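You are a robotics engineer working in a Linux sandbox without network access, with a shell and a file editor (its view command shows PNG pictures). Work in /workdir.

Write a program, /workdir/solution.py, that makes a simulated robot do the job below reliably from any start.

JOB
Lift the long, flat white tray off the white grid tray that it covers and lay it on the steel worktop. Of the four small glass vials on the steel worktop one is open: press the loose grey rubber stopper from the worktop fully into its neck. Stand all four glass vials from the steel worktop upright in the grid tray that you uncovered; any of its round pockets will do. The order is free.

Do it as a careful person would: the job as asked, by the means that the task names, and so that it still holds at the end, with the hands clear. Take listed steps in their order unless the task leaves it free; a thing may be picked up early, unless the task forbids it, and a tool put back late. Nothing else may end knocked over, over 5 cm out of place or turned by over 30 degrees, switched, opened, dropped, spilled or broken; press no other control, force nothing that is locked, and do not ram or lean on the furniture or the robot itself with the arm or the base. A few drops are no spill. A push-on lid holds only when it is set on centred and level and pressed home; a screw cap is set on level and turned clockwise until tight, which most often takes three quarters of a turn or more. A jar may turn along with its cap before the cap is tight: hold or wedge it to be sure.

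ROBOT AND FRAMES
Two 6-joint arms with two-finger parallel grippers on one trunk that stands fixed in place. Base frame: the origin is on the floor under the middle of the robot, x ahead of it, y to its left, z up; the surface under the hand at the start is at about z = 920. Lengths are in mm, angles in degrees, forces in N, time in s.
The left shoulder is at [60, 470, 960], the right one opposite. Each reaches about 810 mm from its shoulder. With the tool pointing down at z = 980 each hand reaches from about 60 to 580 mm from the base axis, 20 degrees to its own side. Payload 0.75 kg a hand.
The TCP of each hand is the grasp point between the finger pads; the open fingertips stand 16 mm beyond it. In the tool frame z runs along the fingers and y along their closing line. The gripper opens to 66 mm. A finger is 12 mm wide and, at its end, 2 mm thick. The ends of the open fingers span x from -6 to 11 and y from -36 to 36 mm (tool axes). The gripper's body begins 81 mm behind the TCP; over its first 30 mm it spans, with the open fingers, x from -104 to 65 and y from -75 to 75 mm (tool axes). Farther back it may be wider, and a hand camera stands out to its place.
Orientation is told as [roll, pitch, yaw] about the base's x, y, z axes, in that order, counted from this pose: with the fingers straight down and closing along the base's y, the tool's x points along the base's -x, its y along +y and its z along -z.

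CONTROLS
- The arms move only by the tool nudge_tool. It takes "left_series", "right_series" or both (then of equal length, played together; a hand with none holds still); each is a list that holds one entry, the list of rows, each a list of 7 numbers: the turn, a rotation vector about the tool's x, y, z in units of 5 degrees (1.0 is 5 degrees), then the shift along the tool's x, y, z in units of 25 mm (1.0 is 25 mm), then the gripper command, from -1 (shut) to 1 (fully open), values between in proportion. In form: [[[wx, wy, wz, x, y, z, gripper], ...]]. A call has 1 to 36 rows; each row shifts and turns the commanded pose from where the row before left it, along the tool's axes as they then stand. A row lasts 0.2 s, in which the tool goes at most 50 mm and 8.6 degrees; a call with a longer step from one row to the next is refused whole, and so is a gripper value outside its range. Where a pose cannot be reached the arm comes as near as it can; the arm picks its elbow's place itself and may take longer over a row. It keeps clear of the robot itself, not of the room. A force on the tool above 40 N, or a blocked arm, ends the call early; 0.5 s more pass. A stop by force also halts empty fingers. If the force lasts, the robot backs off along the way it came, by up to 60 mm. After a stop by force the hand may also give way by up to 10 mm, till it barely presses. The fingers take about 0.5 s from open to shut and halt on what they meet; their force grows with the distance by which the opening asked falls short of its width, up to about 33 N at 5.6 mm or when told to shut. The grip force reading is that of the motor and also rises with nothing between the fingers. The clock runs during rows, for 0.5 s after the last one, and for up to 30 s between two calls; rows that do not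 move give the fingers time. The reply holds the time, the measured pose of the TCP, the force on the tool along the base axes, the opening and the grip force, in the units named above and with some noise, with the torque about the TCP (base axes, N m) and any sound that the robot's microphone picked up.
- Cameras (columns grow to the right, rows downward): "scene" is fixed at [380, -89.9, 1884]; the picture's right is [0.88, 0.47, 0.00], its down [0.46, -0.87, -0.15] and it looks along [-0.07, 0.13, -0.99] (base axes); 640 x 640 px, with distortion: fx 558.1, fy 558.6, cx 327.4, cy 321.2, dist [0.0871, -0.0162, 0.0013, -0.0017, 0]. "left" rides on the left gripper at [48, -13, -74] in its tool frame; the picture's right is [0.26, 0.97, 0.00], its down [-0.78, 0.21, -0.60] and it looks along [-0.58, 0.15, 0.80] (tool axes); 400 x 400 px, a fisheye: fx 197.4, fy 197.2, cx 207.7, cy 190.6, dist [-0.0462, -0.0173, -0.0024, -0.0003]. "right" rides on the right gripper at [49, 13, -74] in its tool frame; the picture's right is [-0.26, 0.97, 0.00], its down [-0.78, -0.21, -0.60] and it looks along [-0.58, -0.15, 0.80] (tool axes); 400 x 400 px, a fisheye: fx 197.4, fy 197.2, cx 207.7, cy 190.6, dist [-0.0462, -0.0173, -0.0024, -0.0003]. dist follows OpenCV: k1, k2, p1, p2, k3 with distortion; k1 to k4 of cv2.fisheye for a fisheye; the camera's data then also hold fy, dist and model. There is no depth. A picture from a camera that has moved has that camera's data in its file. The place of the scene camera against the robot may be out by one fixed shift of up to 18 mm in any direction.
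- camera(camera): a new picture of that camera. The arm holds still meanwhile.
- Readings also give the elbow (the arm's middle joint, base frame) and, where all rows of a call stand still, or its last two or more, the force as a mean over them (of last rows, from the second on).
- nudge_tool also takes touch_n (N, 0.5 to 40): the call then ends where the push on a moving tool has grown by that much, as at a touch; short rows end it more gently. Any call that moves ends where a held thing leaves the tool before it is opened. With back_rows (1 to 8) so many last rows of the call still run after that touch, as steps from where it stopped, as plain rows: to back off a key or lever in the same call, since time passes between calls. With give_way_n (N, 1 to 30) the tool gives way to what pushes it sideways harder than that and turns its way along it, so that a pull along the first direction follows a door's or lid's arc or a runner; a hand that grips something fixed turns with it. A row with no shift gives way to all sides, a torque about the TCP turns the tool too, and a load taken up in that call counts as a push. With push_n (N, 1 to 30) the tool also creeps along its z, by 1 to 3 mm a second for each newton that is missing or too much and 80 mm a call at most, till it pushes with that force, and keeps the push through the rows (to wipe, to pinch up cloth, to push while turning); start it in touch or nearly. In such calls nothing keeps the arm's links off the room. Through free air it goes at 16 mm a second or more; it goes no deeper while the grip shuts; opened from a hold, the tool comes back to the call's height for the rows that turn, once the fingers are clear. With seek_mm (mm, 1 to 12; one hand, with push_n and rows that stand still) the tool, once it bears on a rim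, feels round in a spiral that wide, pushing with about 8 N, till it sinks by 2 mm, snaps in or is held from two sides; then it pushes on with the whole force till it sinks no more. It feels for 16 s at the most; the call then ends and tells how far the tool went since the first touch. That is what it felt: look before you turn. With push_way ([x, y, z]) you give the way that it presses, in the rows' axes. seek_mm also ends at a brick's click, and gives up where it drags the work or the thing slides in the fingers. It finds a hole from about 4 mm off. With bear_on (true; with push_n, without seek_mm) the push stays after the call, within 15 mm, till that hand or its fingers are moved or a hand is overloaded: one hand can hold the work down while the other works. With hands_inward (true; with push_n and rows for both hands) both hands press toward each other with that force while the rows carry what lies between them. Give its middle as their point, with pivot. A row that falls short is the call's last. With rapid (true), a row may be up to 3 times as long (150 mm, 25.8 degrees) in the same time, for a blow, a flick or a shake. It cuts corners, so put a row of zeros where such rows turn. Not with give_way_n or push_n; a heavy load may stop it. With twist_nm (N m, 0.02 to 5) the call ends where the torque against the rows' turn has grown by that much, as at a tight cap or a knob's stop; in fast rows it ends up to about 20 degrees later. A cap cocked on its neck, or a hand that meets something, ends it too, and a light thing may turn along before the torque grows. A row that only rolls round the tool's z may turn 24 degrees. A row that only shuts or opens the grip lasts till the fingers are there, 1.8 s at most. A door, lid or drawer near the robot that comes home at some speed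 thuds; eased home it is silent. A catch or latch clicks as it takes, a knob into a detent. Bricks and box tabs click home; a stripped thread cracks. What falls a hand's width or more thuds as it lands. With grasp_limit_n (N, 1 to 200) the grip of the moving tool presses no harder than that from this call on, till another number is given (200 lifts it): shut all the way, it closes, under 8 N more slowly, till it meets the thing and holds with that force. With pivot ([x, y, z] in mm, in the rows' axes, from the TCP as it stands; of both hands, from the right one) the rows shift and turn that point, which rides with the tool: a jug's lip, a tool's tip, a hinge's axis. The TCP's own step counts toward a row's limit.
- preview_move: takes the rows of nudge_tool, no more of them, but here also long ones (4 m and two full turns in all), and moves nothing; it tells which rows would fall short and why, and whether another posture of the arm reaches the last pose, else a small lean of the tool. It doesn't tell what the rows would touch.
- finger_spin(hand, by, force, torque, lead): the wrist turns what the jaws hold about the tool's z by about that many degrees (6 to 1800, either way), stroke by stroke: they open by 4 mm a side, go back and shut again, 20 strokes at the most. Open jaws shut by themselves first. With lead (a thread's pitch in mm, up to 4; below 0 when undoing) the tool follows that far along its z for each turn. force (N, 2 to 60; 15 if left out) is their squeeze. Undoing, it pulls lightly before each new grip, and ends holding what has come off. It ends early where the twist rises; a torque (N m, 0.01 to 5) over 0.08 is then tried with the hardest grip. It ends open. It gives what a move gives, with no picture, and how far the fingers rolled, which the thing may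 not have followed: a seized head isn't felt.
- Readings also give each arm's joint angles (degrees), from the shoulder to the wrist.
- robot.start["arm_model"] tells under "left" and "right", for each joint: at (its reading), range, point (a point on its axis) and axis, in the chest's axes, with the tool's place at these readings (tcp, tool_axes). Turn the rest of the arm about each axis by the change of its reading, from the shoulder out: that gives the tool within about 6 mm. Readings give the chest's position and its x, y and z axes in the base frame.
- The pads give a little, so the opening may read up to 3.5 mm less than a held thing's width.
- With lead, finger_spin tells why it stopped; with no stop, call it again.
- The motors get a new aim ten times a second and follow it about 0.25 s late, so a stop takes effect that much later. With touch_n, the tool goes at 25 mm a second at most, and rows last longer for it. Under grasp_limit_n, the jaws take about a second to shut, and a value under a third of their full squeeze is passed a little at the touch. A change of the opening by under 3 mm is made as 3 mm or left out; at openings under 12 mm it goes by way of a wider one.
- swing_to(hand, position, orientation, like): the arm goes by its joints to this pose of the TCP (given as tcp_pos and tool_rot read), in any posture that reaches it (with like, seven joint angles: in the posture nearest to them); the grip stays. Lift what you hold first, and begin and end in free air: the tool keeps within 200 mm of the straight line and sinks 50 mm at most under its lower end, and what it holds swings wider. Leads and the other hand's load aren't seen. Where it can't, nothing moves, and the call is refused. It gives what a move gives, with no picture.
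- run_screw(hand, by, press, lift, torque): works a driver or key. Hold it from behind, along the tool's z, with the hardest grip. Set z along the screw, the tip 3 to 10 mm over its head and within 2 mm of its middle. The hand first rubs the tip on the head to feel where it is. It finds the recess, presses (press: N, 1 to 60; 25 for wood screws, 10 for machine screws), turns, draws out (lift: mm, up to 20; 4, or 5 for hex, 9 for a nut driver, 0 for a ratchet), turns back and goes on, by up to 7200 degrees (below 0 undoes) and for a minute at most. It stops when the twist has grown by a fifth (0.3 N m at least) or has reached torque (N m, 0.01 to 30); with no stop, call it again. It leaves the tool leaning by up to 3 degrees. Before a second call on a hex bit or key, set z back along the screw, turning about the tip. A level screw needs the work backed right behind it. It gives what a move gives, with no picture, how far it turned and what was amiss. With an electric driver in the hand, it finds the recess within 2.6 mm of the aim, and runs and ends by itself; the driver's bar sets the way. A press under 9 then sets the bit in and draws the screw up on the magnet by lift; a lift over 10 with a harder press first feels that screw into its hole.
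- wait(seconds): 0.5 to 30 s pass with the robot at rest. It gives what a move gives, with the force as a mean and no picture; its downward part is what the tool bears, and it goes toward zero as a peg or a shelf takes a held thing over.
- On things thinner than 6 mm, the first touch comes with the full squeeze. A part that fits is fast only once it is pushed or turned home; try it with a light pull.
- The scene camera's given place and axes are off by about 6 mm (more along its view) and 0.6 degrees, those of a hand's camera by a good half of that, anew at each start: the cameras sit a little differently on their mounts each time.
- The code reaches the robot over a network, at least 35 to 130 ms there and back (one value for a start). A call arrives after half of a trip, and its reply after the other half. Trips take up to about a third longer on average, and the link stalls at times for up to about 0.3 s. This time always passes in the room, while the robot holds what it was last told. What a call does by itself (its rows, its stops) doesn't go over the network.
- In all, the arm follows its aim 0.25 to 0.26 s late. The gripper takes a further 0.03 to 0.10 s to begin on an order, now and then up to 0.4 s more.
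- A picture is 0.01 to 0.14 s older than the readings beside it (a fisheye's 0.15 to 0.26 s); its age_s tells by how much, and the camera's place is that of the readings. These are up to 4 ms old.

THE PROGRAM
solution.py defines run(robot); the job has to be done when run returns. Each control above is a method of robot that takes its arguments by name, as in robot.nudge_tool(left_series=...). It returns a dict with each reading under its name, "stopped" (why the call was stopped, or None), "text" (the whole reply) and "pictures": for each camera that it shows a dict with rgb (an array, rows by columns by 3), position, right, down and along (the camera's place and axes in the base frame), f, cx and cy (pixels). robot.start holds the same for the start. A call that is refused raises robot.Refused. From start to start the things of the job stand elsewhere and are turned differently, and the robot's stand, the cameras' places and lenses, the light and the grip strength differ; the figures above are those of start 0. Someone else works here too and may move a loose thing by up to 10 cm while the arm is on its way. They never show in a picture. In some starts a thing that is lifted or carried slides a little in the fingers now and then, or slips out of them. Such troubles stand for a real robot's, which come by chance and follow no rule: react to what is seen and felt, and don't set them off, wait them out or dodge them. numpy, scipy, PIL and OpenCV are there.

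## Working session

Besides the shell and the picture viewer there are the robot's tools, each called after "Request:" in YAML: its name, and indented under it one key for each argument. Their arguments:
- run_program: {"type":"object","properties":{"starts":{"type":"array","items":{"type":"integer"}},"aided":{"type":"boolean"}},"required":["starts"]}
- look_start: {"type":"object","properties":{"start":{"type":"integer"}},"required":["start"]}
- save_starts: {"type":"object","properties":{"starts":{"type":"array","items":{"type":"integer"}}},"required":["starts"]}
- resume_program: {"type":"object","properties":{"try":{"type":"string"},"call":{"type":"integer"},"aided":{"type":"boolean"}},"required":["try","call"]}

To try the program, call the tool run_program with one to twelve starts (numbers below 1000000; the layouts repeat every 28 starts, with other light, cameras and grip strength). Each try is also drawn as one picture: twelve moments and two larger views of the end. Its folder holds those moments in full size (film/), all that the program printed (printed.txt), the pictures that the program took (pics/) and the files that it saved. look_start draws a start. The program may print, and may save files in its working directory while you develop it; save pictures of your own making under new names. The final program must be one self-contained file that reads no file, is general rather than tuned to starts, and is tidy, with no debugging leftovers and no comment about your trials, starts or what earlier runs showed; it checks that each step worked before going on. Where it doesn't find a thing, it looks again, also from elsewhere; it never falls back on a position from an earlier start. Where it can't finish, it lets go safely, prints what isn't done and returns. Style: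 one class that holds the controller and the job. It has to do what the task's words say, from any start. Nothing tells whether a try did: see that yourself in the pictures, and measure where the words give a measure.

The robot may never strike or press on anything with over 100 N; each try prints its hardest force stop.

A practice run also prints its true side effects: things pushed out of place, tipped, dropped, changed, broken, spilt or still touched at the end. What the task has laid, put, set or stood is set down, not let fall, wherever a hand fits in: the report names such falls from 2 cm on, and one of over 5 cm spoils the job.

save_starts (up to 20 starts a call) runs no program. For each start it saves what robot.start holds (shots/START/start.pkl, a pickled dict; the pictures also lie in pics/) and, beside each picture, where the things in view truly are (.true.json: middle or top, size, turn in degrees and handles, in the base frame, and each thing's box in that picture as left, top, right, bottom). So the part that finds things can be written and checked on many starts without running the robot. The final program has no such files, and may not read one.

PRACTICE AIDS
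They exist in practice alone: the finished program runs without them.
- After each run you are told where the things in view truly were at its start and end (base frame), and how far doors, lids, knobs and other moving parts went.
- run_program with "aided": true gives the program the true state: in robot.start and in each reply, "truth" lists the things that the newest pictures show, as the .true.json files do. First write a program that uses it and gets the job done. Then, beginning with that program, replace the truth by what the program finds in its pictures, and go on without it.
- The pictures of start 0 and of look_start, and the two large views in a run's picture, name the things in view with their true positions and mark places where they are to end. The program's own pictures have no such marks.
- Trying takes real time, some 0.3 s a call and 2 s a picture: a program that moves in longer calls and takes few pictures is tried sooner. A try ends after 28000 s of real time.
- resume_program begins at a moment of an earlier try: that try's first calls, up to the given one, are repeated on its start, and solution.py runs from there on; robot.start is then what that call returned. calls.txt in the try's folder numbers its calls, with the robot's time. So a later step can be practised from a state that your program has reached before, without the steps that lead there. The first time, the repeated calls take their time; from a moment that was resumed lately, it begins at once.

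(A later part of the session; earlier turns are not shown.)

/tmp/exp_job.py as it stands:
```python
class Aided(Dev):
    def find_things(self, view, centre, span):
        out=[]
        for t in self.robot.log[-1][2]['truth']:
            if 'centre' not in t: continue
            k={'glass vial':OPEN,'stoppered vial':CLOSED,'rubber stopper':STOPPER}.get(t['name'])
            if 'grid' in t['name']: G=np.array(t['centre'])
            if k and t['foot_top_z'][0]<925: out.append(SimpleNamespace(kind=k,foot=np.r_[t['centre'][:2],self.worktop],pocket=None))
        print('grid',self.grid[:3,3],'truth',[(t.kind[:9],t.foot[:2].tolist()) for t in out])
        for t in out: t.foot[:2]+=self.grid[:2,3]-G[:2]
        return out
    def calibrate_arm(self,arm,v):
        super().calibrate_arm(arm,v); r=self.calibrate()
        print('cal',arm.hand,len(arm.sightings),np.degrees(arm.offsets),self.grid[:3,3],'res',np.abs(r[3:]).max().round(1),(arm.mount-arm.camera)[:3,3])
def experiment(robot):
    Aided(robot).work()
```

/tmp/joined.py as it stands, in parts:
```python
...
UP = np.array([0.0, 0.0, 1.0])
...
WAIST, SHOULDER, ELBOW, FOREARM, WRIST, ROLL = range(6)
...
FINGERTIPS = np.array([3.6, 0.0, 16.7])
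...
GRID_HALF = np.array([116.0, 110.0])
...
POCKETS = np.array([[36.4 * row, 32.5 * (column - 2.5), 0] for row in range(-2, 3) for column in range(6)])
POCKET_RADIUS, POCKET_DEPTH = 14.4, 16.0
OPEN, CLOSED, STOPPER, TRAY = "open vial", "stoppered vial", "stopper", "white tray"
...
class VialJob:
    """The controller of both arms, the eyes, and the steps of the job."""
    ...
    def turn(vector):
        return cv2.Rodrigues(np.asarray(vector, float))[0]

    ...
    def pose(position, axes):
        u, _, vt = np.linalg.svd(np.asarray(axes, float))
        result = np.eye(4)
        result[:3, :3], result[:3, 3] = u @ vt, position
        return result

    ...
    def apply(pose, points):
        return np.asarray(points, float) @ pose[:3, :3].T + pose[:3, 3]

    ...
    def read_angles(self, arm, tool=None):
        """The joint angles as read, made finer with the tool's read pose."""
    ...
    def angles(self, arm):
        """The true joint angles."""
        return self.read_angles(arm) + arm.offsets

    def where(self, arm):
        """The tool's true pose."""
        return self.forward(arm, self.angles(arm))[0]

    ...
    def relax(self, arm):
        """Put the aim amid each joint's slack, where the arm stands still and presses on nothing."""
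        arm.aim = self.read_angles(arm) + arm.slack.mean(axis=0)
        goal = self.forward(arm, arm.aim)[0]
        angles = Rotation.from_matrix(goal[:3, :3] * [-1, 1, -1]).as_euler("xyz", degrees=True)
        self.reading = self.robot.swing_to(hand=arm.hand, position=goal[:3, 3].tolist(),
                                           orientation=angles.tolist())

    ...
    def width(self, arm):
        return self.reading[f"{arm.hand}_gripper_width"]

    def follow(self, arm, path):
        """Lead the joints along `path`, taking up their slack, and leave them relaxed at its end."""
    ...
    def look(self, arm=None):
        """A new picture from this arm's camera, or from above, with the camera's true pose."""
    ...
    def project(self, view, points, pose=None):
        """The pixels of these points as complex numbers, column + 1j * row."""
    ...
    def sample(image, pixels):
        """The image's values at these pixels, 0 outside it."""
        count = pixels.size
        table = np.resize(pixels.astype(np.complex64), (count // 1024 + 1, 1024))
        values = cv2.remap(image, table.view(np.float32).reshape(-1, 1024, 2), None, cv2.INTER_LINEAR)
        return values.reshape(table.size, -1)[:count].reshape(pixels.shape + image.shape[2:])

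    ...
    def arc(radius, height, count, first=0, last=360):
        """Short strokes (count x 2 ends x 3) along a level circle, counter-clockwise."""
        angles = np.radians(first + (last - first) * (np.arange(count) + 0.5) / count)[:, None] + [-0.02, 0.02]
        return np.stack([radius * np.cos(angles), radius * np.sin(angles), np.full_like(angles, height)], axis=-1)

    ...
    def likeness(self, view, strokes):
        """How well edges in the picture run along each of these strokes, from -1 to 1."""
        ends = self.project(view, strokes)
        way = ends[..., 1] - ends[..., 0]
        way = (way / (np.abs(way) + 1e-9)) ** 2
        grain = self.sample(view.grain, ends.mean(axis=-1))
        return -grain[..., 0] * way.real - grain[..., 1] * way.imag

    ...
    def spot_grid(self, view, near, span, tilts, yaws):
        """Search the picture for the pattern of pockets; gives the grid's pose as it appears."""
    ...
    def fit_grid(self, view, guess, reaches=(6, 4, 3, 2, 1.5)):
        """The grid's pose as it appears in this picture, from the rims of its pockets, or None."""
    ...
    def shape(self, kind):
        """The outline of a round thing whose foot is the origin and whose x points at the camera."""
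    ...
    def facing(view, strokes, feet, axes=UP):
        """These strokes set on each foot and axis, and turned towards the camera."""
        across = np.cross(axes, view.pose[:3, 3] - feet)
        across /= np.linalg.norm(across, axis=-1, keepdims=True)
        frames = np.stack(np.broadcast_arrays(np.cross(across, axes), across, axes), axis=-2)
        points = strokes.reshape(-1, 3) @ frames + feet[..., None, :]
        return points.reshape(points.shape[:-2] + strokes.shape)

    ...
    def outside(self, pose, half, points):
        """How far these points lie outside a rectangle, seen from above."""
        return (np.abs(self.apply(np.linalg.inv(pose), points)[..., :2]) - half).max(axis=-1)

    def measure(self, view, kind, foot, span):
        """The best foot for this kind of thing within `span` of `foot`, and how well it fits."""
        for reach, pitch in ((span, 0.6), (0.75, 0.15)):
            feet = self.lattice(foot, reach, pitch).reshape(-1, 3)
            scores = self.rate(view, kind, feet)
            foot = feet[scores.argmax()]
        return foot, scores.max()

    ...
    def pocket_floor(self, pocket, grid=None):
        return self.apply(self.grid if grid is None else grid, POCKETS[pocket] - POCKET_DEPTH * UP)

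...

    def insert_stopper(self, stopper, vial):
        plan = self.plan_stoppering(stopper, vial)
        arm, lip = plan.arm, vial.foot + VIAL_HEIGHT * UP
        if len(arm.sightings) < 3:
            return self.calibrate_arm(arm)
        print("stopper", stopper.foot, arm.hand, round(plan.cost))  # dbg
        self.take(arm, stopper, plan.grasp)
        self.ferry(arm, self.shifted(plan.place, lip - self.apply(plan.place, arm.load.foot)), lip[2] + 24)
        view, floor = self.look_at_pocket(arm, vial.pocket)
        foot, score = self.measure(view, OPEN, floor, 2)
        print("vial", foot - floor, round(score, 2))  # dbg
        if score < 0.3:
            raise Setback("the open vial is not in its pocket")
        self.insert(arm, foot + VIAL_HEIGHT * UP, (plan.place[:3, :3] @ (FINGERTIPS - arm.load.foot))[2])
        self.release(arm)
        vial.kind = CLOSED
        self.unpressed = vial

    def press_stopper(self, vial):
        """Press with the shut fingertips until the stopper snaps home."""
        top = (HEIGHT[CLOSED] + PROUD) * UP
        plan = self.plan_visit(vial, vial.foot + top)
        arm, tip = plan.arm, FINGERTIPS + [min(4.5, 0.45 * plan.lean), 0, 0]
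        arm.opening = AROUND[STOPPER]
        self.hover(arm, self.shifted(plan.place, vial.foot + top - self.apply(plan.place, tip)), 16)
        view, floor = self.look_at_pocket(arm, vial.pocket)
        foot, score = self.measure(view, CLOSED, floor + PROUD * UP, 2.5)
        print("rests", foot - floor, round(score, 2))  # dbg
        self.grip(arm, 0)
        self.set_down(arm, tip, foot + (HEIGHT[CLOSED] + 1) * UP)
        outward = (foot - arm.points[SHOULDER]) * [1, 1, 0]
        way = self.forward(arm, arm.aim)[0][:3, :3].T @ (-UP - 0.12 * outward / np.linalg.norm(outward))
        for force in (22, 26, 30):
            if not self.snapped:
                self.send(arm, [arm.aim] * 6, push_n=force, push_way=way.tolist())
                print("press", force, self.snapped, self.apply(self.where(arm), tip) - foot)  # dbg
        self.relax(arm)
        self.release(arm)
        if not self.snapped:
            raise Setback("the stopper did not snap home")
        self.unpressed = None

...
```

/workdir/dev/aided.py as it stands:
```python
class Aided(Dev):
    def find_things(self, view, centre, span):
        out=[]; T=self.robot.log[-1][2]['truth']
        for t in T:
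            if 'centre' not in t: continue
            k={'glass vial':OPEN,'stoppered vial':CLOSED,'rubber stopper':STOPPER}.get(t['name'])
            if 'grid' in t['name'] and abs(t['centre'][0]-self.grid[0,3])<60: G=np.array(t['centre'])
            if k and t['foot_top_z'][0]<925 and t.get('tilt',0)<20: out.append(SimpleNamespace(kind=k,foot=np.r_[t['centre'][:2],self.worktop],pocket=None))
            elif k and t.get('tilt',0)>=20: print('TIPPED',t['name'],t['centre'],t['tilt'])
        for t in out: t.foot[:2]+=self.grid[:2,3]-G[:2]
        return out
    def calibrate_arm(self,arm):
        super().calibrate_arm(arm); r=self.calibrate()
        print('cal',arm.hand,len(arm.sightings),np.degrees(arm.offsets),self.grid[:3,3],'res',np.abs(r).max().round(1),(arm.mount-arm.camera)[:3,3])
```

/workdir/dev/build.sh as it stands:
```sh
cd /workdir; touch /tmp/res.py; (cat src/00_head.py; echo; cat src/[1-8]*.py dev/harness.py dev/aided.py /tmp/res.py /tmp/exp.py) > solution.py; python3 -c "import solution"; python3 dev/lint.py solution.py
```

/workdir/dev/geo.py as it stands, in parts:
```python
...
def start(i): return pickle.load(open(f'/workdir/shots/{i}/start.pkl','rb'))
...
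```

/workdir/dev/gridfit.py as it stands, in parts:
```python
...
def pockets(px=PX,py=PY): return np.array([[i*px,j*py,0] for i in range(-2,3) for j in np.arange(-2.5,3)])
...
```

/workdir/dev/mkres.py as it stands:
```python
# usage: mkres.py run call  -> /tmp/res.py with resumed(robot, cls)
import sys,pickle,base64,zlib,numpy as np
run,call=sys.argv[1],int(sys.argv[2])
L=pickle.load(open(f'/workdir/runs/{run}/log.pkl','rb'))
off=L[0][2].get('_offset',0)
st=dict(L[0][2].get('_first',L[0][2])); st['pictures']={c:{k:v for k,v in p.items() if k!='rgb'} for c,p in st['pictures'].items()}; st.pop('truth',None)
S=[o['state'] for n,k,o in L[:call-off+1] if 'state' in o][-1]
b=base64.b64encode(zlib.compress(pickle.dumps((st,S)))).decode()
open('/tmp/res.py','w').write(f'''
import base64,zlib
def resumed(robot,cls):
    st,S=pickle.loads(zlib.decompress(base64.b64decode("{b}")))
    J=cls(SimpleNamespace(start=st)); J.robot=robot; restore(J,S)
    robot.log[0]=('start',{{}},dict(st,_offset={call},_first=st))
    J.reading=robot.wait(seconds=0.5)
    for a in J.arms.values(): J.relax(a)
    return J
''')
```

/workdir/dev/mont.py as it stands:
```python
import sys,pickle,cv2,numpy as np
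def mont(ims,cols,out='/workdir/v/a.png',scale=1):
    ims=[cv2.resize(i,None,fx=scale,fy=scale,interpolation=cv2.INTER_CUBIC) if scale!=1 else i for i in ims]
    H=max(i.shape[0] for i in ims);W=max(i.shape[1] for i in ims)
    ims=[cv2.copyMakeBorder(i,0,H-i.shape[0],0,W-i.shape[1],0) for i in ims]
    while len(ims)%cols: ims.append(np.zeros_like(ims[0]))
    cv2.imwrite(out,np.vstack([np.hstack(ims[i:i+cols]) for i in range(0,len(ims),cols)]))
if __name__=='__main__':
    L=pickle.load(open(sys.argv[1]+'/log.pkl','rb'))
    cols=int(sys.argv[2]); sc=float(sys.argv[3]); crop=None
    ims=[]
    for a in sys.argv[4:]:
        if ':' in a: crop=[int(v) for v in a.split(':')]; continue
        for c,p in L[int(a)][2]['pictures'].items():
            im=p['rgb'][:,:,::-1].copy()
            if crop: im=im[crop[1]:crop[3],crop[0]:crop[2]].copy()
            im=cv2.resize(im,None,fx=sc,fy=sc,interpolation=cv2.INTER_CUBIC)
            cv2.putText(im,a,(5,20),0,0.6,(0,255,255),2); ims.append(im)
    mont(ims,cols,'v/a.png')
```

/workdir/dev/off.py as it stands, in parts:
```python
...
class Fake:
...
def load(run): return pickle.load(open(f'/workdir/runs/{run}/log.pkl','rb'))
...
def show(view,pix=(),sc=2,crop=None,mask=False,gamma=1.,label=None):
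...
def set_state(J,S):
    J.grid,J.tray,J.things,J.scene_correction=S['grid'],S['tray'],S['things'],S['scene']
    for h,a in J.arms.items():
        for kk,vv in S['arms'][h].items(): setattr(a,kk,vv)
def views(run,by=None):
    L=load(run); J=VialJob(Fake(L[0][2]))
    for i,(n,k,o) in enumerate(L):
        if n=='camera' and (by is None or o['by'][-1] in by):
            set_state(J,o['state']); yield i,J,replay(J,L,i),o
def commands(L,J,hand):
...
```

View /workdir/v/a.png

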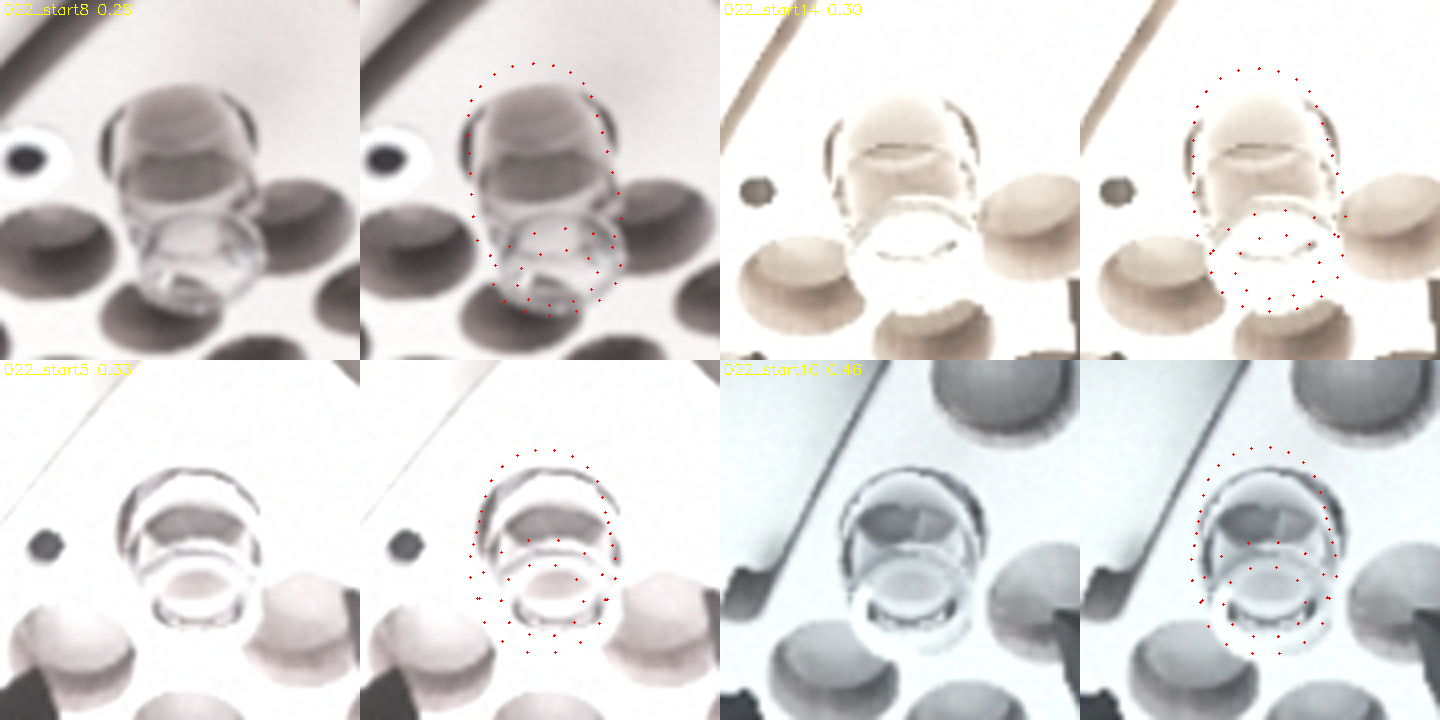

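```bash
cd /workdir; cat > dev/slides.py <<'E'
exec(open('/workdir/dev/off.py').read())
for run in sys.argv[1:]:
    L=load(run); J=VialJob(Fake(L[0][2])); ref=None; out=[]
    for i,(n,k,o) in enumerate(L):
        if n!='camera': J.reading=o if 'left_tcp_pos' in o else J.reading; continue
        if k['camera']=='scene' or o['by'][-1] not in('close_on','ferry','insert','look_at_pocket'): continue
        set_state(J,o['state']); a=J.arms[k['camera']]; w=J.width(a)
        if w>24 or w<13: continue
        tool=J.where(a); tip=J.apply(tool,FINGERTIPS)
        T=[t for t in o['truth'] if 'centre' in t and ('vial' in t['name'] if w>18.3 else t['name']=='rubber stopper')]
        t=min(T,key=lambda t:np.linalg.norm(np.array(t['centre'])-tip))
        lean=np.degrees(np.arctan2(-tool[2,0],-tool[2,2]))
        if o['by'][-1]=='close_on': ref=lean; out.append('\n '+t['name'][:9]+' %.0f'%lean)
        out.append('%s(%.0f,%.0f)'%(o['by'][-1][0],tip[2]-t['centre'][2],t['tilt']-abs(lean-ref)))
    print(run,' '.join(out))
E
python3 dev/slides.py 022_start10 022_start19 022_start5 022_start12; python3 dev/slides.py 022_start14 | tail -3;  tail -12 runs/022_start12/out.txt | cut -c1-100; python3 - <<'E'
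import pickle
L=pickle.load(open('/workdir/runs/022_start12/log.pkl','rb'))
for i,(n,k,o) in enumerate(L):
    if n=='camera' and i>205: print(i,o['by'][-1],[(t['centre'],t['tilt']) for t in o['truth'] if t['name']=='glass vial' or t['name']=='rubber stopper' and t['centre'][0]<400])
E
```

```text
022_start10 
 glass via 0 c(1,0) f(1,-0) l(2,0) i(1,1) 
 stoppered 5 c(1,0) f(-0,0) l(1,0) i(0,0) 
 stoppered 10 c(2,0) f(2,-0) l(3,-0) i(3,0) 
 stoppered -0 c(1,0) f(0,-0) l(1,0) i(1,0) 
 rubber st -0 c(-3,1) f(-3,-1) l(-3,-1) i(-3,1)
022_start19 
 glass via 1 c(2,0) f(4,0) l(2,-0) i(3,-0) 
 stoppered 15 c(-2,0) f(-2,0) l(-2,0) i(-2,-0) 
 stoppered 15 c(3,0) f(2,0) l(2,0) i(3,1) 
 stoppered 25 c(1,1) f(1,0) l(2,-0) i(2,-1) 
 rubber st 0 c(-1,1) f(-1,-0) l(-1,1) i(-2,1)
022_start5 
 glass via -0 c(3,1) f(3,-0) l(2,-0) i(3,0) 
 stoppered 10 c(-1,0) f(-0,0) l(-2,0) i(-3,-0) 
 stoppered 0 c(1,0) f(1,-0) l(-0,1) i(-0,0) 
 stoppered 20 c(3,0) f(2,0) l(3,-0) i(2,1)
022_start12 
 glass via 0 c(2,0) f(2,0) l(2,1) i(2,1) 
 stoppered 15 c(-0,0) f(-0,0) l(-0,0) i(-0,1) 
 stoppered -0 c(-1,0) f(-0,0) l(-1,0) i(-1,0) 
 stoppered 25 c(2,0) f(1,-0) l(2,0) i(2,-0) 
 rubber st 5 c(-2,3) f(-1,-0) l(-2,1) i(-2,2) i(-2,1) i(-1,3)
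 stoppered 20 c(1,0) f(1,0) l(1,-1) i(2,1) 
 stoppered 15 c(0,0) f(-0,0) l(1,6) i(2,16) i(2,17) i(4,22) i(4,22) i(3,21) f(3,19) 
 stoppered 15 c(2,0) f(2,-0) l(3,2) i(1,12) i(1,10) i(1,11) i(1,16)
measured stopper [ 2.7   1.35  0.  ] 0.84
measured stopper [-1.65 -1.2   0.  ] 0.85
width 16.0 [  3.99   0.2   20.08]
pocket [-0.19  0.66  0.28] 9
vial [ 0.6  -1.35  0.  ] 0.33
insert 0 3.4 1.7 [ 0.04  0.02 -1.66]
insert -2.4 3.4 1.8 [-1.37 -1.28 -1.64]
insert 2.4 3.4 0.2 [ 1.42  3.35 -3.21]
pocket [-0.34  0.32  0.  ] 17
rests [ 0.45  0.6   2.  ] 0.67
press 22 False [  0.37   0.31  49.73]
press 26 True [  1.03   1.02  48.91]
213 remeasure [([358.0, -31.0, 956.0], 0), ([330.0, -150.0, 925.0], 0)]
215 close_on [([358.0, -31.0, 956.0], 0), ([330.0, -151.0, 925.0], 3)]
218 ferry [([358.0, -31.0, 956.0], 0), ([329.0, -153.0, 1010.0], 11)]
220 look_at_pocket [([358.0, -31.0, 956.0], 0), ([353.0, -35.0, 1007.0], 3)]
229 insert [([358.0, -31.0, 956.0], 1), ([355.0, -35.0, 984.0], 3)]
240 insert [([358.0, -31.0, 956.0], 1), ([354.0, -37.0, 984.0], 3)]
250 insert [([358.0, -31.0, 956.0], 1), ([357.0, -32.0, 982.0], 3)]
256 locate_grid [([358.0, -30.0, 956.0], 0), ([358.0, -30.0, 980.0], 0)]
258 look_at_pocket [([358.0, -30.0, 956.0], 0), ([358.0, -30.0, 980.0], 0)]
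273 locate_grid [([358.0, -30.0, 956.0], 0), ([358.0, -30.0, 978.0], 0)]
```

```bash
cd /workdir; cat > /tmp/a.py <<'E'
exec(open('/workdir/dev/off.py').read())
ims=[]
for run in ('022_start12','022_start19','022_start10'):
    V=[(i,v,o,dict(o['state'])) for i,J,v,o in views(run,['remeasure','close_on','ferry','look_at_pocket','insert'])]
    J=VialJob(Fake(load(run)[0][2]))
    k=[n for n,(i,v,o,S) in enumerate(V) if o['by'][-1]=='close_on'][-1]
    for n in range(k-3,k+3):
        i,v,o,S=V[n]; set_state(J,S); st=[t for t in J.things if t.kind==STOPPER][0]
        if n<k: f,s=J.measure(v,STOPPER,st.foot,12 if n==k-3 else 4); P=[J.project(v,J.facing(v,J.shape(STOPPER),f).mean(1))]; c=P[0].mean()
        else: P=[]; s=0; c=J.project(v,J.apply(v.tool,[4,0,11]))
        ims.append(show(v,P,sc=3,crop=(c.real-40,c.imag-48,c.real+40,c.imag+32),label=f'{i} {s:.2f}'))
mont(ims,6)
E
python3 /tmp/a.py
```

```text
(no output)
```

View /workdir/v/a.png

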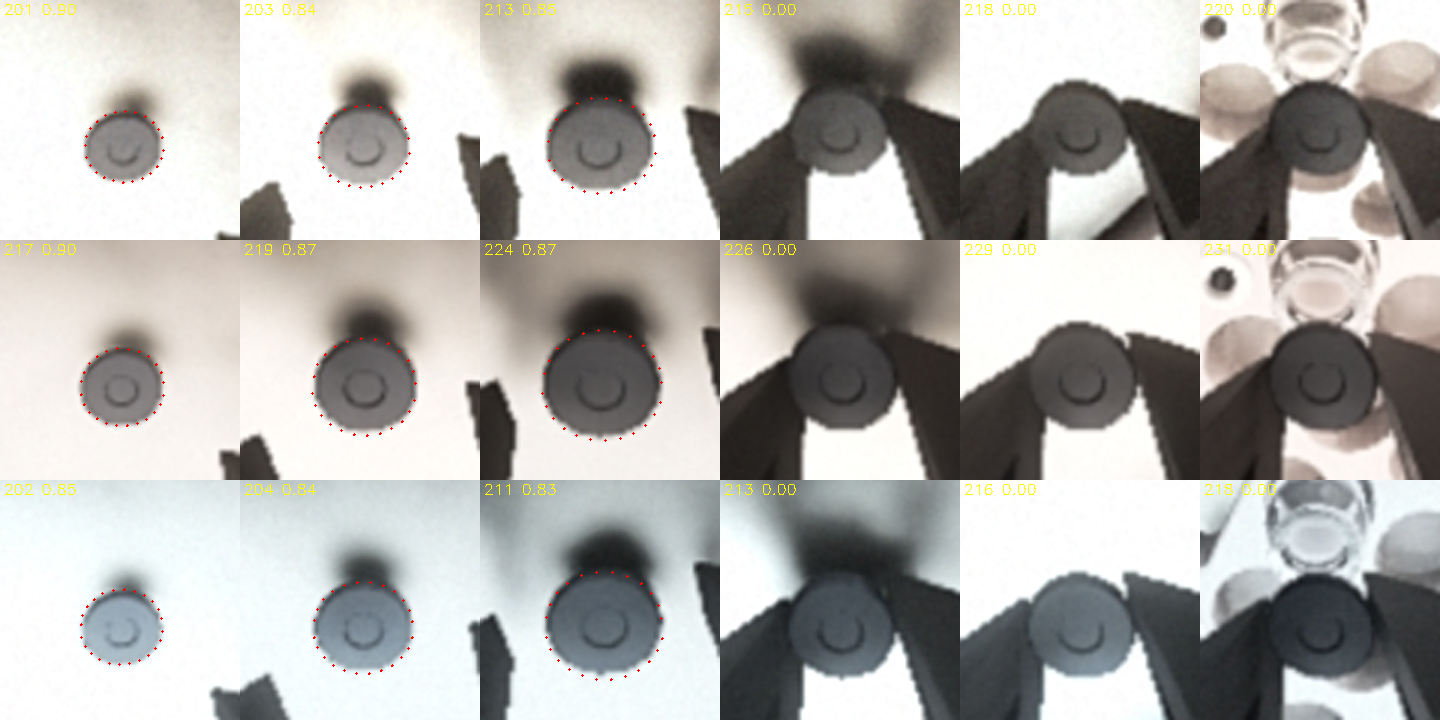

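```bash
cd /workdir; cat > /tmp/a.py <<'E'
exec(open('/workdir/dev/off.py').read())
for run in ('022_start12','022_start8','022_start19'):
    L=load(run); n=0; 
    for i,J,v,o in views(run,['remeasure']):
        a=v.arm; tip=J.apply(v.tool,FINGERTIPS)
        th=min([t for t in J.things if t.pocket is None],key=lambda t:np.linalg.norm((t.foot-tip)[:2]))
        f,s=J.measure(v,th.kind,th.foot,12 if n%3==0 else 4)
        out=np.r_[(f-a.points[1])[:2],0]; out/=np.linalg.norm(out); B=np.array([out,np.cross(UP,out),UP])
        if n%3==0: f0=f; print('  ',th.kind,'lean %.0f'%np.degrees(np.arccos(-v.tool[2,2])))
        cm={j:(q,c) for j,k,oo,q,c in commands(L[:i],VialJob(Fake(L[0][2])),a.hand)} if 0 else None
        print(i,'age',v.picture.get('age_s'),'foot',(B@(f-f0))[:2],'moved',B@(v.tool[:3,3]-J.where(a)[:3,3]),np.degrees(v.angles-J.read_angles(a))[[1,2,4]],'F',(B@J.reading[a.hand+'_wrist_force']).round(0)); n+=1
        if n>=15 or (run!='022_start12' and n>=9): break
E
python3 /tmp/a.py
```

```text
   open vial lean 8
77 age 0.227 foot [ 0.  0.] moved [ 0.31 -0.21  0.33] [ 0.07 -0.16  0.1 ] F [-1.  1. -3.]
79 age 0.234 foot [ 1.66 -0.22] moved [ 0.52 -0.29 -0.06] [ 0.09 -0.12  0.  ] F [-1.  1. -3.]
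84 age 0.242 foot [ 1.74 -1.71] moved [ 0.3  -0.29  0.22] [ 0.05 -0.13  0.07] F [-4. -0.  2.]
   stoppered vial lean 22
111 age 0.253 foot [ 0.  0.] moved [ 0.05 -0.07  0.29] [ 0.02 -0.09  0.07] F [ 12.   0.   4.]
113 age 0.228 foot [ 1.74 -0.66] moved [ 0.37 -0.3   0.31] [ 0.08 -0.18  0.09] F [-5.  1. -2.]
117 age 0.257 foot [ 1.28 -0.52] moved [ 0.3  -0.33  0.07] [ 0.12 -0.22  0.16] F [ 1. -1.  4.]
   stoppered vial lean 8
142 age 0.192 foot [ 0.  0.] moved [ 0.44 -0.15 -0.08] [ 0.08 -0.1  -0.01] F [ 6.  2.  2.]
144 age 0.199 foot [-0.39  0.48] moved [ 0.29 -0.39 -0.05] [ 0.11 -0.18  0.1 ] F [-17.  -0.  -7.]
148 age 0.185 foot [ 0.01  0.34] moved [ 0.21 -0.37 -0.01] [ 0.1  -0.18  0.12] F [-13.   0.  -1.]
   stoppered vial lean 35
171 age 0.253 foot [ 0.  0.] moved [ 0.12 -0.36 -0.17] [ 0.04 -0.01 -0.01] F [-2. -1. -7.]
173 age 0.251 foot [-0.03  0.21] moved [-0.47 -0.2   0.03] [-0.07  0.04  0.08] F [ 1.  1. -1.]
179 age 0.241 foot [ 0.87 -0.08] moved [ 0.13 -0.12  0.23] [ 0.   -0.05  0.04] F [-7.  1.  0.]
   stopper lean 12
201 age 0.231 foot [ 0.  0.] moved [ 0.3  -0.23  0.14] [ 0.05 -0.09  0.04] F [ 7. -0.  1.]
203 age 0.239 foot [ 2.78 -1.19] moved [ 0.78 -0.37  0.43] [ 0.1  -0.22  0.09] F [-9.  0. -5.]
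213 age 0.246 foot [ 0.79 -0.7 ] moved [ 0.6  -0.34  0.39] [ 0.09 -0.21  0.13] F [-3. -0.  3.]
   open vial lean 32
76 age 0.248 foot [ 0.  0.] moved [-0.01  0.55  0.51] [-0.08  0.07 -0.11] F [ 6. -1.  2.]
78 age 0.223 foot [-2.   0.4] moved [-0.1   0.98  0.41] [-0.06  0.04 -0.02] F [-9. -0. -5.]
85 age 0.232 foot [-0.63  0.24] moved [ 0.28  0.77  0.29] [ 0.   -0.04 -0.04] F [-9.  0.  1.]
   stoppered vial lean 31
115 age 0.247 foot [ 0.  0.] moved [-0.02  0.6   0.35] [-0.12  0.18 -0.2 ] F [-15.  -1.  -6.]
117 age 0.245 foot [ 3.09 -0.16] moved [ 0.14  0.69  0.4 ] [-0.07  0.08 -0.13] F [-23.   0.  -6.]
122 age 0.239 foot [-0.3  -0.33] moved [ 0.19  0.66  0.43] [-0.03 -0.01 -0.05] F [ 2.  0.  5.]
   stoppered vial lean 8
200 age 0.2 foot [ 0.  0.] moved [ 0.04 -0.25 -0.29] [ 0.02  0.02 -0.02] F [-2.  0. -2.]
202 age 0.199 foot [ 0.55 -0.33] moved [ 0.   -0.22 -0.14] [ 0.01  0.01 -0.01] F [-4.  1. -4.]
209 age 0.224 foot [ 0.87  0.22] moved [ 0.2  -0.17 -0.07] [ 0.07 -0.1   0.06] F [-8.  1.  1.]
   open vial lean 9
92 age 0.242 foot [ 0.  0.] moved [-0.48  0.52  0.14] [-0.08  0.09  0.02] F [ 1. -1. -2.]
94 age 0.234 foot [ 1.47  0.97] moved [ 0.14  1.1  -0.03] [-0.02  0.04 -0.09] F [12. -0.  4.]
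100 age 0.22 foot [ 0.21  0.03] moved [-0.14  0.41 -0.29] [ 0.03  0.01  0.03] F [-6. -0.  1.]
   stoppered vial lean 22
128 age 0.222 foot [ 0.  0.] moved [-0.41  0.34  0.05] [-0.07  0.1   0.01] F [-8. -0. -5.]
130 age 0.234 foot [-0.13  0.07] moved [-0.33  0.28  0.08] [-0.08  0.13 -0.04] F [-12.   0.  -5.]
134 age 0.219 foot [-0.14 -0.26] moved [-0.24  0.23 -0.21] [-0.05  0.12 -0.06] F [-13.  -0.  -0.]
   stoppered vial lean 22
156 age 0.194 foot [ 0.  0.] moved [ 0.27  0.16 -0.6 ] [ 0.05  0.04 -0.1 ] F [10. -0.  3.]
158 age 0.206 foot [ 0.4   0.54] moved [ 0.25  0.72 -0.38] [ 0.04  0.01 -0.08] F [-0. -1. -0.]
163 age 0.191 foot [ 0.93  0.81] moved [ 0.33  0.52 -0.22] [ 0.07 -0.08 -0.01] F [-26.  -1.  -6.]
```

```bash
cd /workdir; python3 dev/mkres.py 022_start12 202; sed -i 's/    for a in J.arms.values(): J.relax(a)/    pass/' /tmp/res.py; cp /tmp/exp.py /tmp/exp_job.py
cat > /tmp/exp.py <<'E'
def experiment(robot):
    J=resumed(robot,Aided); arm=J.arms['right']
    st=[t for t in J.things if t.kind==STOPPER][0]
    out=np.r_[(st.foot-arm.points[1])[:2],0]; out/=np.linalg.norm(out); B=np.array([out,np.cross(UP,out),UP])
    def m(s):
        v=J.look(arm); f,sc=J.measure(v,STOPPER,st.foot,6); print(s,(B@(f-st.foot))[:2],np.degrees(v.angles)[[1,2,4]],B@(J.apply(v.tool,FINGERTIPS)-st.foot))
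    m('late'); J.relax(arm); m('relaxed')
    for j in (WRIST,ELBOW,SHOULDER):
        for d in (1.5,-1.5,-1.5,1.5):
            q=J.angles(arm); e=np.zeros(6); e[j]=np.radians(d)*(0.3 if j!=WRIST else 1)
            J.follow(arm,[q+e*s for s in (0.3,0.7,1)]); m(f'{j} {d} now')
            J.reading=robot.wait(seconds=0.5); m('      then')
E
sh dev/build.sh
```

```text
(no output)
```

Request:
resume_program:
  try: "022_start12"
  call: 202
  aided: true

```text
start 12: the program ran to its end; ended at 393 s after 52 calls; force stops 0; side effects: none; picture: runs/023_start12/film.png
truly, at the start (base frame, mm): flat white tray middle [430.0, 50.0, 957.0], turned -90.0 degrees; steel worktop top [426.0, 197.0, 920.0], turned -90.0 degrees; glass vial middle [444.0, -212.0, 944.0], turned 69.0 degrees; side grid tray middle [430.0, 50.0, 934.0], turned -90.0 degrees; stoppered vial middle [530.0, 250.0, 944.0], turned -90.0 degrees; stoppered vial middle [520.0, -150.0, 944.0], turned -90.0 degrees; stoppered vial middle [360.0, -250.0, 944.0], turned -90.0 degrees; rubber stopper middle [360.0, -250.0, 966.0], turned -90.0 degrees; rubber stopper middle [330.0, -150.0, 925.0], turned -90.0 degrees; rubber stopper middle [520.0, -150.0, 966.0], turned -90.0 degrees; rubber stopper middle [530.0, 250.0, 966.0], turned -90.0 degrees
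truly, at the end (base frame, mm): flat white tray middle [360.0, 510.0, 929.0], turned -90.0 degrees; steel worktop top [426.0, 197.0, 920.0], turned -90.0 degrees; glass vial middle [358.0, -31.0, 956.0], turned 91.0 degrees; side grid tray middle [430.0, 50.0, 934.0], turned -90.0 degrees; stoppered vial middle [430.0, 131.0, 956.0], turned -108.0 degrees; stoppered vial middle [429.0, -32.0, 956.0], turned -75.0 degrees; stoppered vial middle [503.0, -32.0, 956.0], turned -81.0 degrees; rubber stopper middle [330.0, -150.0, 925.0], turned -90.0 degrees; rubber stopper middle [429.0, -32.0, 978.0], turned -75.0 degrees; rubber stopper middle [503.0, -32.0, 978.0], turned -81.0 degrees; rubber stopper middle [430.0, 131.0, 978.0], turned -108.0 degrees; central grid tray middle [766.0, -126.0, 934.0], turned -90.0 degrees
truly, parts that move: lane stop peg slides from 0 (shut) to 25 (open) mm: 0 at the start, 0 to 0 on the way, 0 at the end; digital scale tare button slides from 0 (shut) to 2 (open) mm: -0 at the start, -0 to -0 on the way, -0 at the end
late [ 1.29  0.11] [ 10.45  96.27  66.91] [  1.34   1.22  24.86]
relaxed [ 0.83 -0.28] [ 10.44  96.28  66.89] [  1.36   1.22  24.88]
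4 1.5 now [ 1.14 -0.41] [ 10.45  96.33  68.4 ] [-4.58  1.86 24.03]
      then [ 0.42 -0.04] [ 10.44  96.36  68.37] [-4.64  1.95 23.93]
4 -1.5 now [ 0.96  0.03] [ 10.41  96.36  66.81] [  1.27   2.16  24.71]
      then [ 0.73 -0.17] [ 10.42  96.35  66.82] [  1.25   2.17  24.7 ]
4 -1.5 now [ 1.07  0.12] [ 10.41  96.35  65.2 ] [  7.3    3.29  25.48]
      then [ 0.85 -0.07] [ 10.41  96.34  65.23] [  7.29   3.29  25.57]
4 1.5 now [ 0.71 -0.38] [ 10.4   96.41  66.71] [  1.36   3.73  24.6 ]
      then [ 0.48 -0.57] [ 10.38  96.41  66.73] [  1.29   3.82  24.69]
2 1.5 now [ 0.63 -0.05] [ 10.36  97.25  66.68] [-2.96  5.3  20.32]
      then [ 0.52 -0.15] [ 10.37  97.19  66.69] [-2.7   5.2  20.56]
2 -1.5 now [ 0.21 -0.02] [ 10.36  96.81  66.41] [  0.41   5.1   22.84]
      then [ 1.04 -0.3 ] [ 10.35  96.86  66.38] [  0.25   5.12  22.63]
2 -1.5 now [ 0.62 -0.26] [ 10.35  96.31  66.51] [  2.64   5.35  25.56]
      then [ 0.73 -0.17] [ 10.35  96.35  66.43] [  2.7    5.36  25.39]
2 1.5 now [ 0.52 -0.15] [ 10.31  97.23  66.34] [-1.58  6.03 20.94]
      then [ 0.41 -0.25] [ 10.31  97.19  66.35] [-1.39  6.01 21.17]
1 1.5 now [ 0.63 -0.05] [ 10.82  97.17  66.36] [-1.54  6.94 17.47]
      then [ 0.65  0.16] [ 10.82  97.19  66.36] [-1.61  7.02 17.46]
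1 -1.5 now [ 0.41 -0.25] [  9.99  97.4   66.3 ] [-2.24  7.76 22.42]
      then [ 0.31 -0.13] [  9.97  97.42  66.31] [-2.4   7.77 22.41]
1 -1.5 now [ 0.19 -0.23] [  9.43  97.61  66.27] [-3.11  8.26 25.39]
      then [ 0.6  -0.48] [  9.41  97.65  66.26] [-3.28  8.13 25.27]
1 1.5 now [ 0.62 -0.26] [ 10.06  97.83  66.26] [-4.43  8.44 19.54]
      then [ 0.73 -0.17] [ 10.06  97.8   66.28] [-4.33  8.51 19.75]
```

```bash
cd /workdir; cat > dev/ds_pocket.py <<'E'
exec(open('/workdir/dev/off.py').read())
D=[]
for run in sys.argv[1:]:
    for i,J,v,o in views(run):
        if v.arm is None or J.grid is None: continue
        T=[t for t in o['truth'] if 'centre' in t]; G=[t for t in T if t['name']=='side grid tray']
        if not G or G[0]['yaw']!=-90 or G[0]['centre'][0]%10 or G[0]['centre'][1]%10: continue
        V=[t for t in T if 'vial' in t['name'] and t['centre'][2]==956 and t['tilt']<2]
        if not V or o['by'][-1] not in('look_at_pocket','stow','remeasure','insert_stopper','press_stopper'): continue
        tip=J.apply(v.tool,FINGERTIPS)
        if J.outside(J.grid,GRID_HALF,tip)>10: continue
        g=J.fit_grid(v,J.grid)
        if g is None: continue
        items=[]
        for t in V:
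            rel=np.array(t['centre'])-G[0]['centre']; rel[2]=-16
            st=[s for s in T if s['name']=='rubber stopper' and np.linalg.norm(np.subtract(s['centre'],t['centre']))<27]
            items.append((CLOSED if st else OPEN, int(np.argmin(np.linalg.norm(POCKETS[:,:2]-rel[:2],axis=1))),J.apply(g,rel)))
        v.arm=True; D.append(dict(run=run,i=i,v=v,g=g,items=items,tip=tip,by=o['by']))
pickle.dump(D,open('/tmp/pocket.pkl','wb')); print(len(D))
E
python3 dev/ds_pocket.py 014_start3 021_start1 022_start8 022_start14 022_start10 022_start19 022_start5 022_start12
cat > /tmp/a.py <<'E'
exec(open('/workdir/dev/off.py').read())
D=pickle.load(open('/tmp/pocket.pkl','rb')); J=VialJob(Fake(start(0)))
S=[(d['v'],f) for d in D for k,p,f in d['items'] if k==OPEN and np.linalg.norm((f-d['tip'])[:2])<90 and J.sample(d['v'].clear,J.project(d['v'],f+np.array([[0,0,20],[0,0,48]]))).min()>.5 and d['tip'][2]>975-30*(np.linalg.norm((f-d['tip'])[:2])>20)]
print(len(S))
rs=np.arange(3,15.1,.5); zs=np.arange(8,52.1,1)
ims=[]
for a0,a1 in ((-45,45),(135,225),(55,125)):
    M=np.zeros((len(zs),len(rs)))
    for v,f in S:
        A=np.array([[np.vstack([J.arc(r,z,4,a0,a1),J.arc(r,z,4,-a1,-a0)]) for r in rs] for z in zs])
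        M+=J.likeness(v,J.facing(v,A,f)).mean(-1)
    M/=len(S); im=cv2.applyColorMap(np.uint8(np.clip(M/0.8,0,1)*255),cv2.COLORMAP_JET)[::-1]; im=cv2.resize(im,None,fx=14,fy=14,interpolation=0)
    for z in range(10,52,5): cv2.putText(im,str(z),(0,int((52-z)*14+12)),0,0.45,(255,255,255),1)
    for r in range(4,16,2): cv2.putText(im,str(r),(int((r-3)*28),628),0,0.45,(255,255,255),1)
    ims.append(im); print(M.max())
mont(ims,3)
E
python3 /tmp/a.py
```

```text
70
29
0.8133585392076403
0.8308184009469224
0.7216194741068283
```

View /workdir/v/a.png

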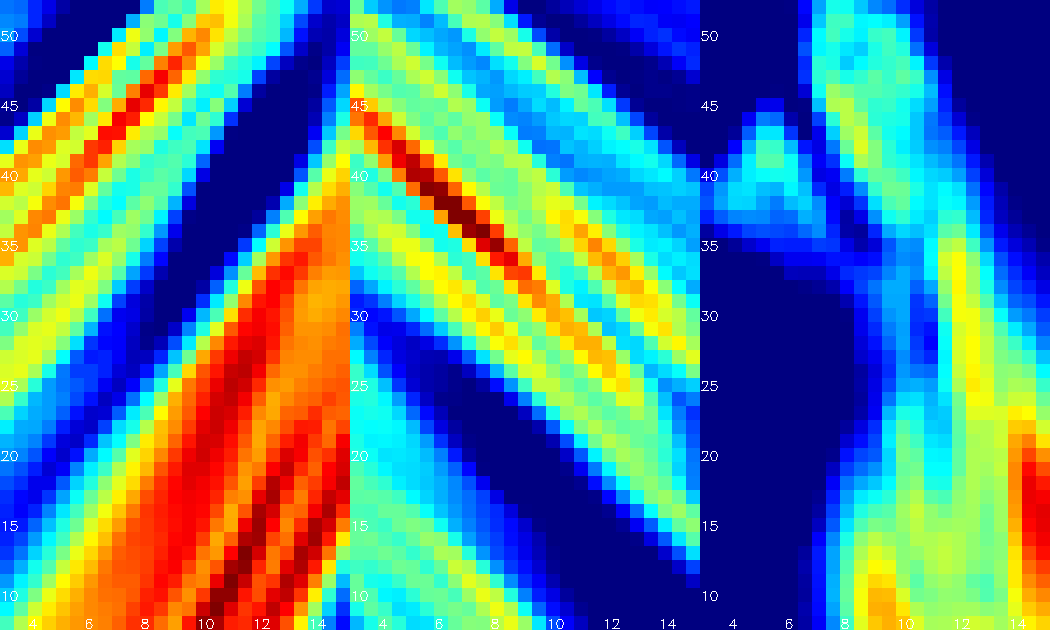

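```bash
cd /workdir; cat > /tmp/a.py <<'E'
exec(open('/workdir/dev/off.py').read())
D=pickle.load(open('/tmp/pocket.pkl','rb')); J=VialJob(Fake(start(0)))
vis=lambda d,f:J.sample(d['v'].clear,J.project(d['v'],f+np.array([[0,0,20],[0,0,48]]))).min()>.5
S=[(d,p,f) for d in D for k,p,f in d['items'] if k==OPEN and np.linalg.norm((f-d['tip'])[:2])<20 and vis(d,f) and d['tip'][2]>985]
A=[(d,p) for d in D for p in range(30) if d['tip'][2]>985 and all(np.linalg.norm(POCKETS[p]-POCKETS[q])>45 for k,q,f in d['items']) and np.linalg.norm((J.pocket_floor(p,d['g'])-d['tip'])[:2])<90 and vis(d,J.pocket_floor(p,d['g']))][::3]
print(len(S),len(A))
arc=J.arc; L=J.line
sides=[L([0,12.3,34],[0,12.3,22],3),L([0,-12.3,22],[0,-12.3,34],3)]
sh=[arc(12.2,32,2,90,120),arc(12.2,32,2,240,270)]
C={'old':J.shape(OPEN),
 'a':np.vstack([arc(8,45,8,-70,70),arc(6.5,38,8,120,240)]),
 'b':np.vstack([arc(8,45,8,-70,70),arc(6.5,38,8,120,240)]+sides),
 'c':np.vstack([arc(8,45,10,-90,90),arc(6.5,38,8,120,240),arc(10,48,6,120,240),arc(6.3,46,5,-50,50),arc(6.3,47,5,130,230)]+sides),
 'd':np.vstack([arc(8,45,10,-90,90),arc(6.5,38,8,120,240),arc(10,48,6,120,240)]+sides+sh),
 'e':np.vstack([arc(8,45,10,-90,90),arc(6.5,38,8,120,240),arc(6.3,46,5,-50,50)]+sides),
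}
for n,s in C.items():
    J.shape=lambda k:s; E=[];P=[]
    for d,p,f in S:
        m,sc=J.measure(d['v'],OPEN,J.pocket_floor(p,d['g']),2); out=np.r_[(f-d['v'].pose[:3,3])[:2],0]; out/=np.linalg.norm(out)
        E.append([(m-f)@out,(m-f)@np.cross(UP,out)]); P.append(sc)
    N=[J.measure(d['v'],OPEN,J.pocket_floor(p,d['g']),2)[1] for d,p in A]
    print(n,'bias',np.mean(E,0),'sd',np.std(E,0),'max',np.abs(E).max(0),'present',np.sort(P)[:4],'absent',np.percentile(N,[50,90,100]))
print('centre',np.std([(f-J.pocket_floor(p,d['g']))[:2] for d,p,f in S],0))
E
python3 /tmp/a.py
```

```text
12 49
old bias [-0.02 -0.47] sd [ 0.92  0.83] max [ 1.42  2.53] present [ 0.28  0.3   0.33  0.33] absent [ 0.19  0.35  0.41]
a bias [-0.1  -0.29] sd [ 0.61  0.55] max [ 1.83  1.08] present [ 0.4   0.5   0.66  0.75] absent [ 0.18  0.4   0.54]
b bias [ 0.04 -0.44] sd [ 0.74  0.32] max [ 1.87  0.82] present [ 0.42  0.5   0.59  0.62] absent [ 0.17  0.3   0.53]
c bias [-0.33 -0.36] sd [ 0.61  0.43] max [ 1.86  0.97] present [ 0.32  0.39  0.4   0.42] absent [ 0.17  0.41  0.53]
d bias [-0.02 -0.42] sd [ 0.37  0.44] max [ 0.77  1.47] present [ 0.36  0.43  0.44  0.52] absent [ 0.17  0.31  0.45]
e bias [-0.09 -0.44] sd [ 0.7   0.36] max [ 2.07  1.35] present [ 0.38  0.46  0.48  0.62] absent [ 0.15  0.34  0.51]
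centre [ 0.73  0.82]
```

```bash
cd /workdir; cat > /tmp/a.py <<'E'
exec(open('/workdir/dev/off.py').read())
D=pickle.load(open('/tmp/pocket.pkl','rb')); J=VialJob(Fake(start(0)))
vis=lambda d,f:J.sample(d['v'].clear,J.project(d['v'],f+np.array([[0,0,20],[0,0,48]]))).min()>.5
def far(v,floor): return J.likeness(v,J.facing(v,J.arc(POCKET_RADIUS,16,12,110,250),floor)).mean()
for kind in (OPEN,CLOSED):
    S=[(d,p,f) for d in D for k,p,f in d['items'] if k==kind and np.linalg.norm((f-d['tip'])[:2])<20 and vis(d,f) and d['tip'][2]>985]
    print(kind,np.sort([d['v'].pockets[p] for d,p,f in S])[-12:],np.sort([far(d['v'],J.pocket_floor(p,d['g'])) for d,p,f in S])[-8:])
A=[(d,p) for d in D for p in range(30) if d['tip'][2]>985 and all(np.linalg.norm(POCKETS[p]-POCKETS[q])>45 for k,q,f in d['items']) and np.linalg.norm((J.pocket_floor(p,d['g'])-d['tip'])[:2])<90 and vis(d,J.pocket_floor(p,d['g']))]
print(np.percentile([d['v'].pockets[p] for d,p in A],[0,5,25,50]),np.percentile([far(d['v'],J.pocket_floor(p,d['g'])) for d,p in A],[0,5,25,50]))
# scene
SC=[]; ims=[]
for run in ('014_start3','021_start1','022_start8','022_start14','022_start10','022_start19','022_start5','022_start12'):
    last=None
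    for i,J,v,o in views(run,['locate_grid']):
        T=[t for t in o['truth'] if 'centre' in t]; G=[t for t in T if t['name']=='side grid tray'][0]
        if J.grid is None: continue
        g=J.fit_grid(v,J.spot_grid(v,J.grid,(30,30),[0],np.arange(-8,9,2)),(2,1.5,1.5))
        if g is None: print('nofit',run,i); continue
        M=J.pose(np.array(G['centre'])+[0,0,14],J.turn(np.radians(G['yaw']+90)*UP)); v.pose=M@np.linalg.inv(g)@v.pose
        SC.append(dict(run=run,i=i,v=v,grid=M,T=T))
        last=SC[-1]
    c=J.project(last['v'],last['grid'][:3,3]); ims.append(show(last['v'],sc=2,crop=(c.real-88,c.imag-88,c.real+88,c.imag+88),label=run))
pickle.dump(SC,open('/tmp/scene.pkl','wb')); print(len(SC)); mont(ims,4)
P={OPEN:[],CLOSED:[],'none':[]}
for d in SC:
    if [t for t in d['T'] if 'white' in t['name']][0]['centre'][2]>940: continue
    F=J.apply(d['grid'],POCKETS); K=['none']*30
    for t in d['T']:
        if 'vial' in t['name'] and t['centre'][2]==956: K[np.argmin(np.linalg.norm(F[:,:2]-t['centre'][:2],axis=1))]=OPEN if t['name']=='glass vial' else CLOSED
    for k,x in zip(K,d['v'].pockets): P[k].append(x)
for k,x in P.items(): print(k,np.percentile(x,[0,1,5,50,95,100]))
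E
python3 /tmp/a.py
```

```text
open vial [ 0.5   0.65  0.65  0.65  0.7   0.7   0.75  0.75  0.75  0.8   0.8   0.8 ] [ 0.37  0.39  0.42  0.44  0.44  0.47  0.56  0.77]
stoppered vial [ 0.6   0.6   0.6   0.6   0.6   0.65  0.65  0.75  0.8   0.8   0.95  0.95] [ 0.25  0.28  0.32  0.52  0.57  0.59  0.67  0.71]
[ 0.25  0.51  0.8   0.95] [-0.21  0.57  0.91  0.95]
69
open vial [ 0.35  0.37  0.4   0.75  0.95  1.  ]
stoppered vial [ 0.35  0.42  0.53  0.75  1.    1.  ]
none [ 0.75  0.85  0.9   1.    1.    1.  ]
```

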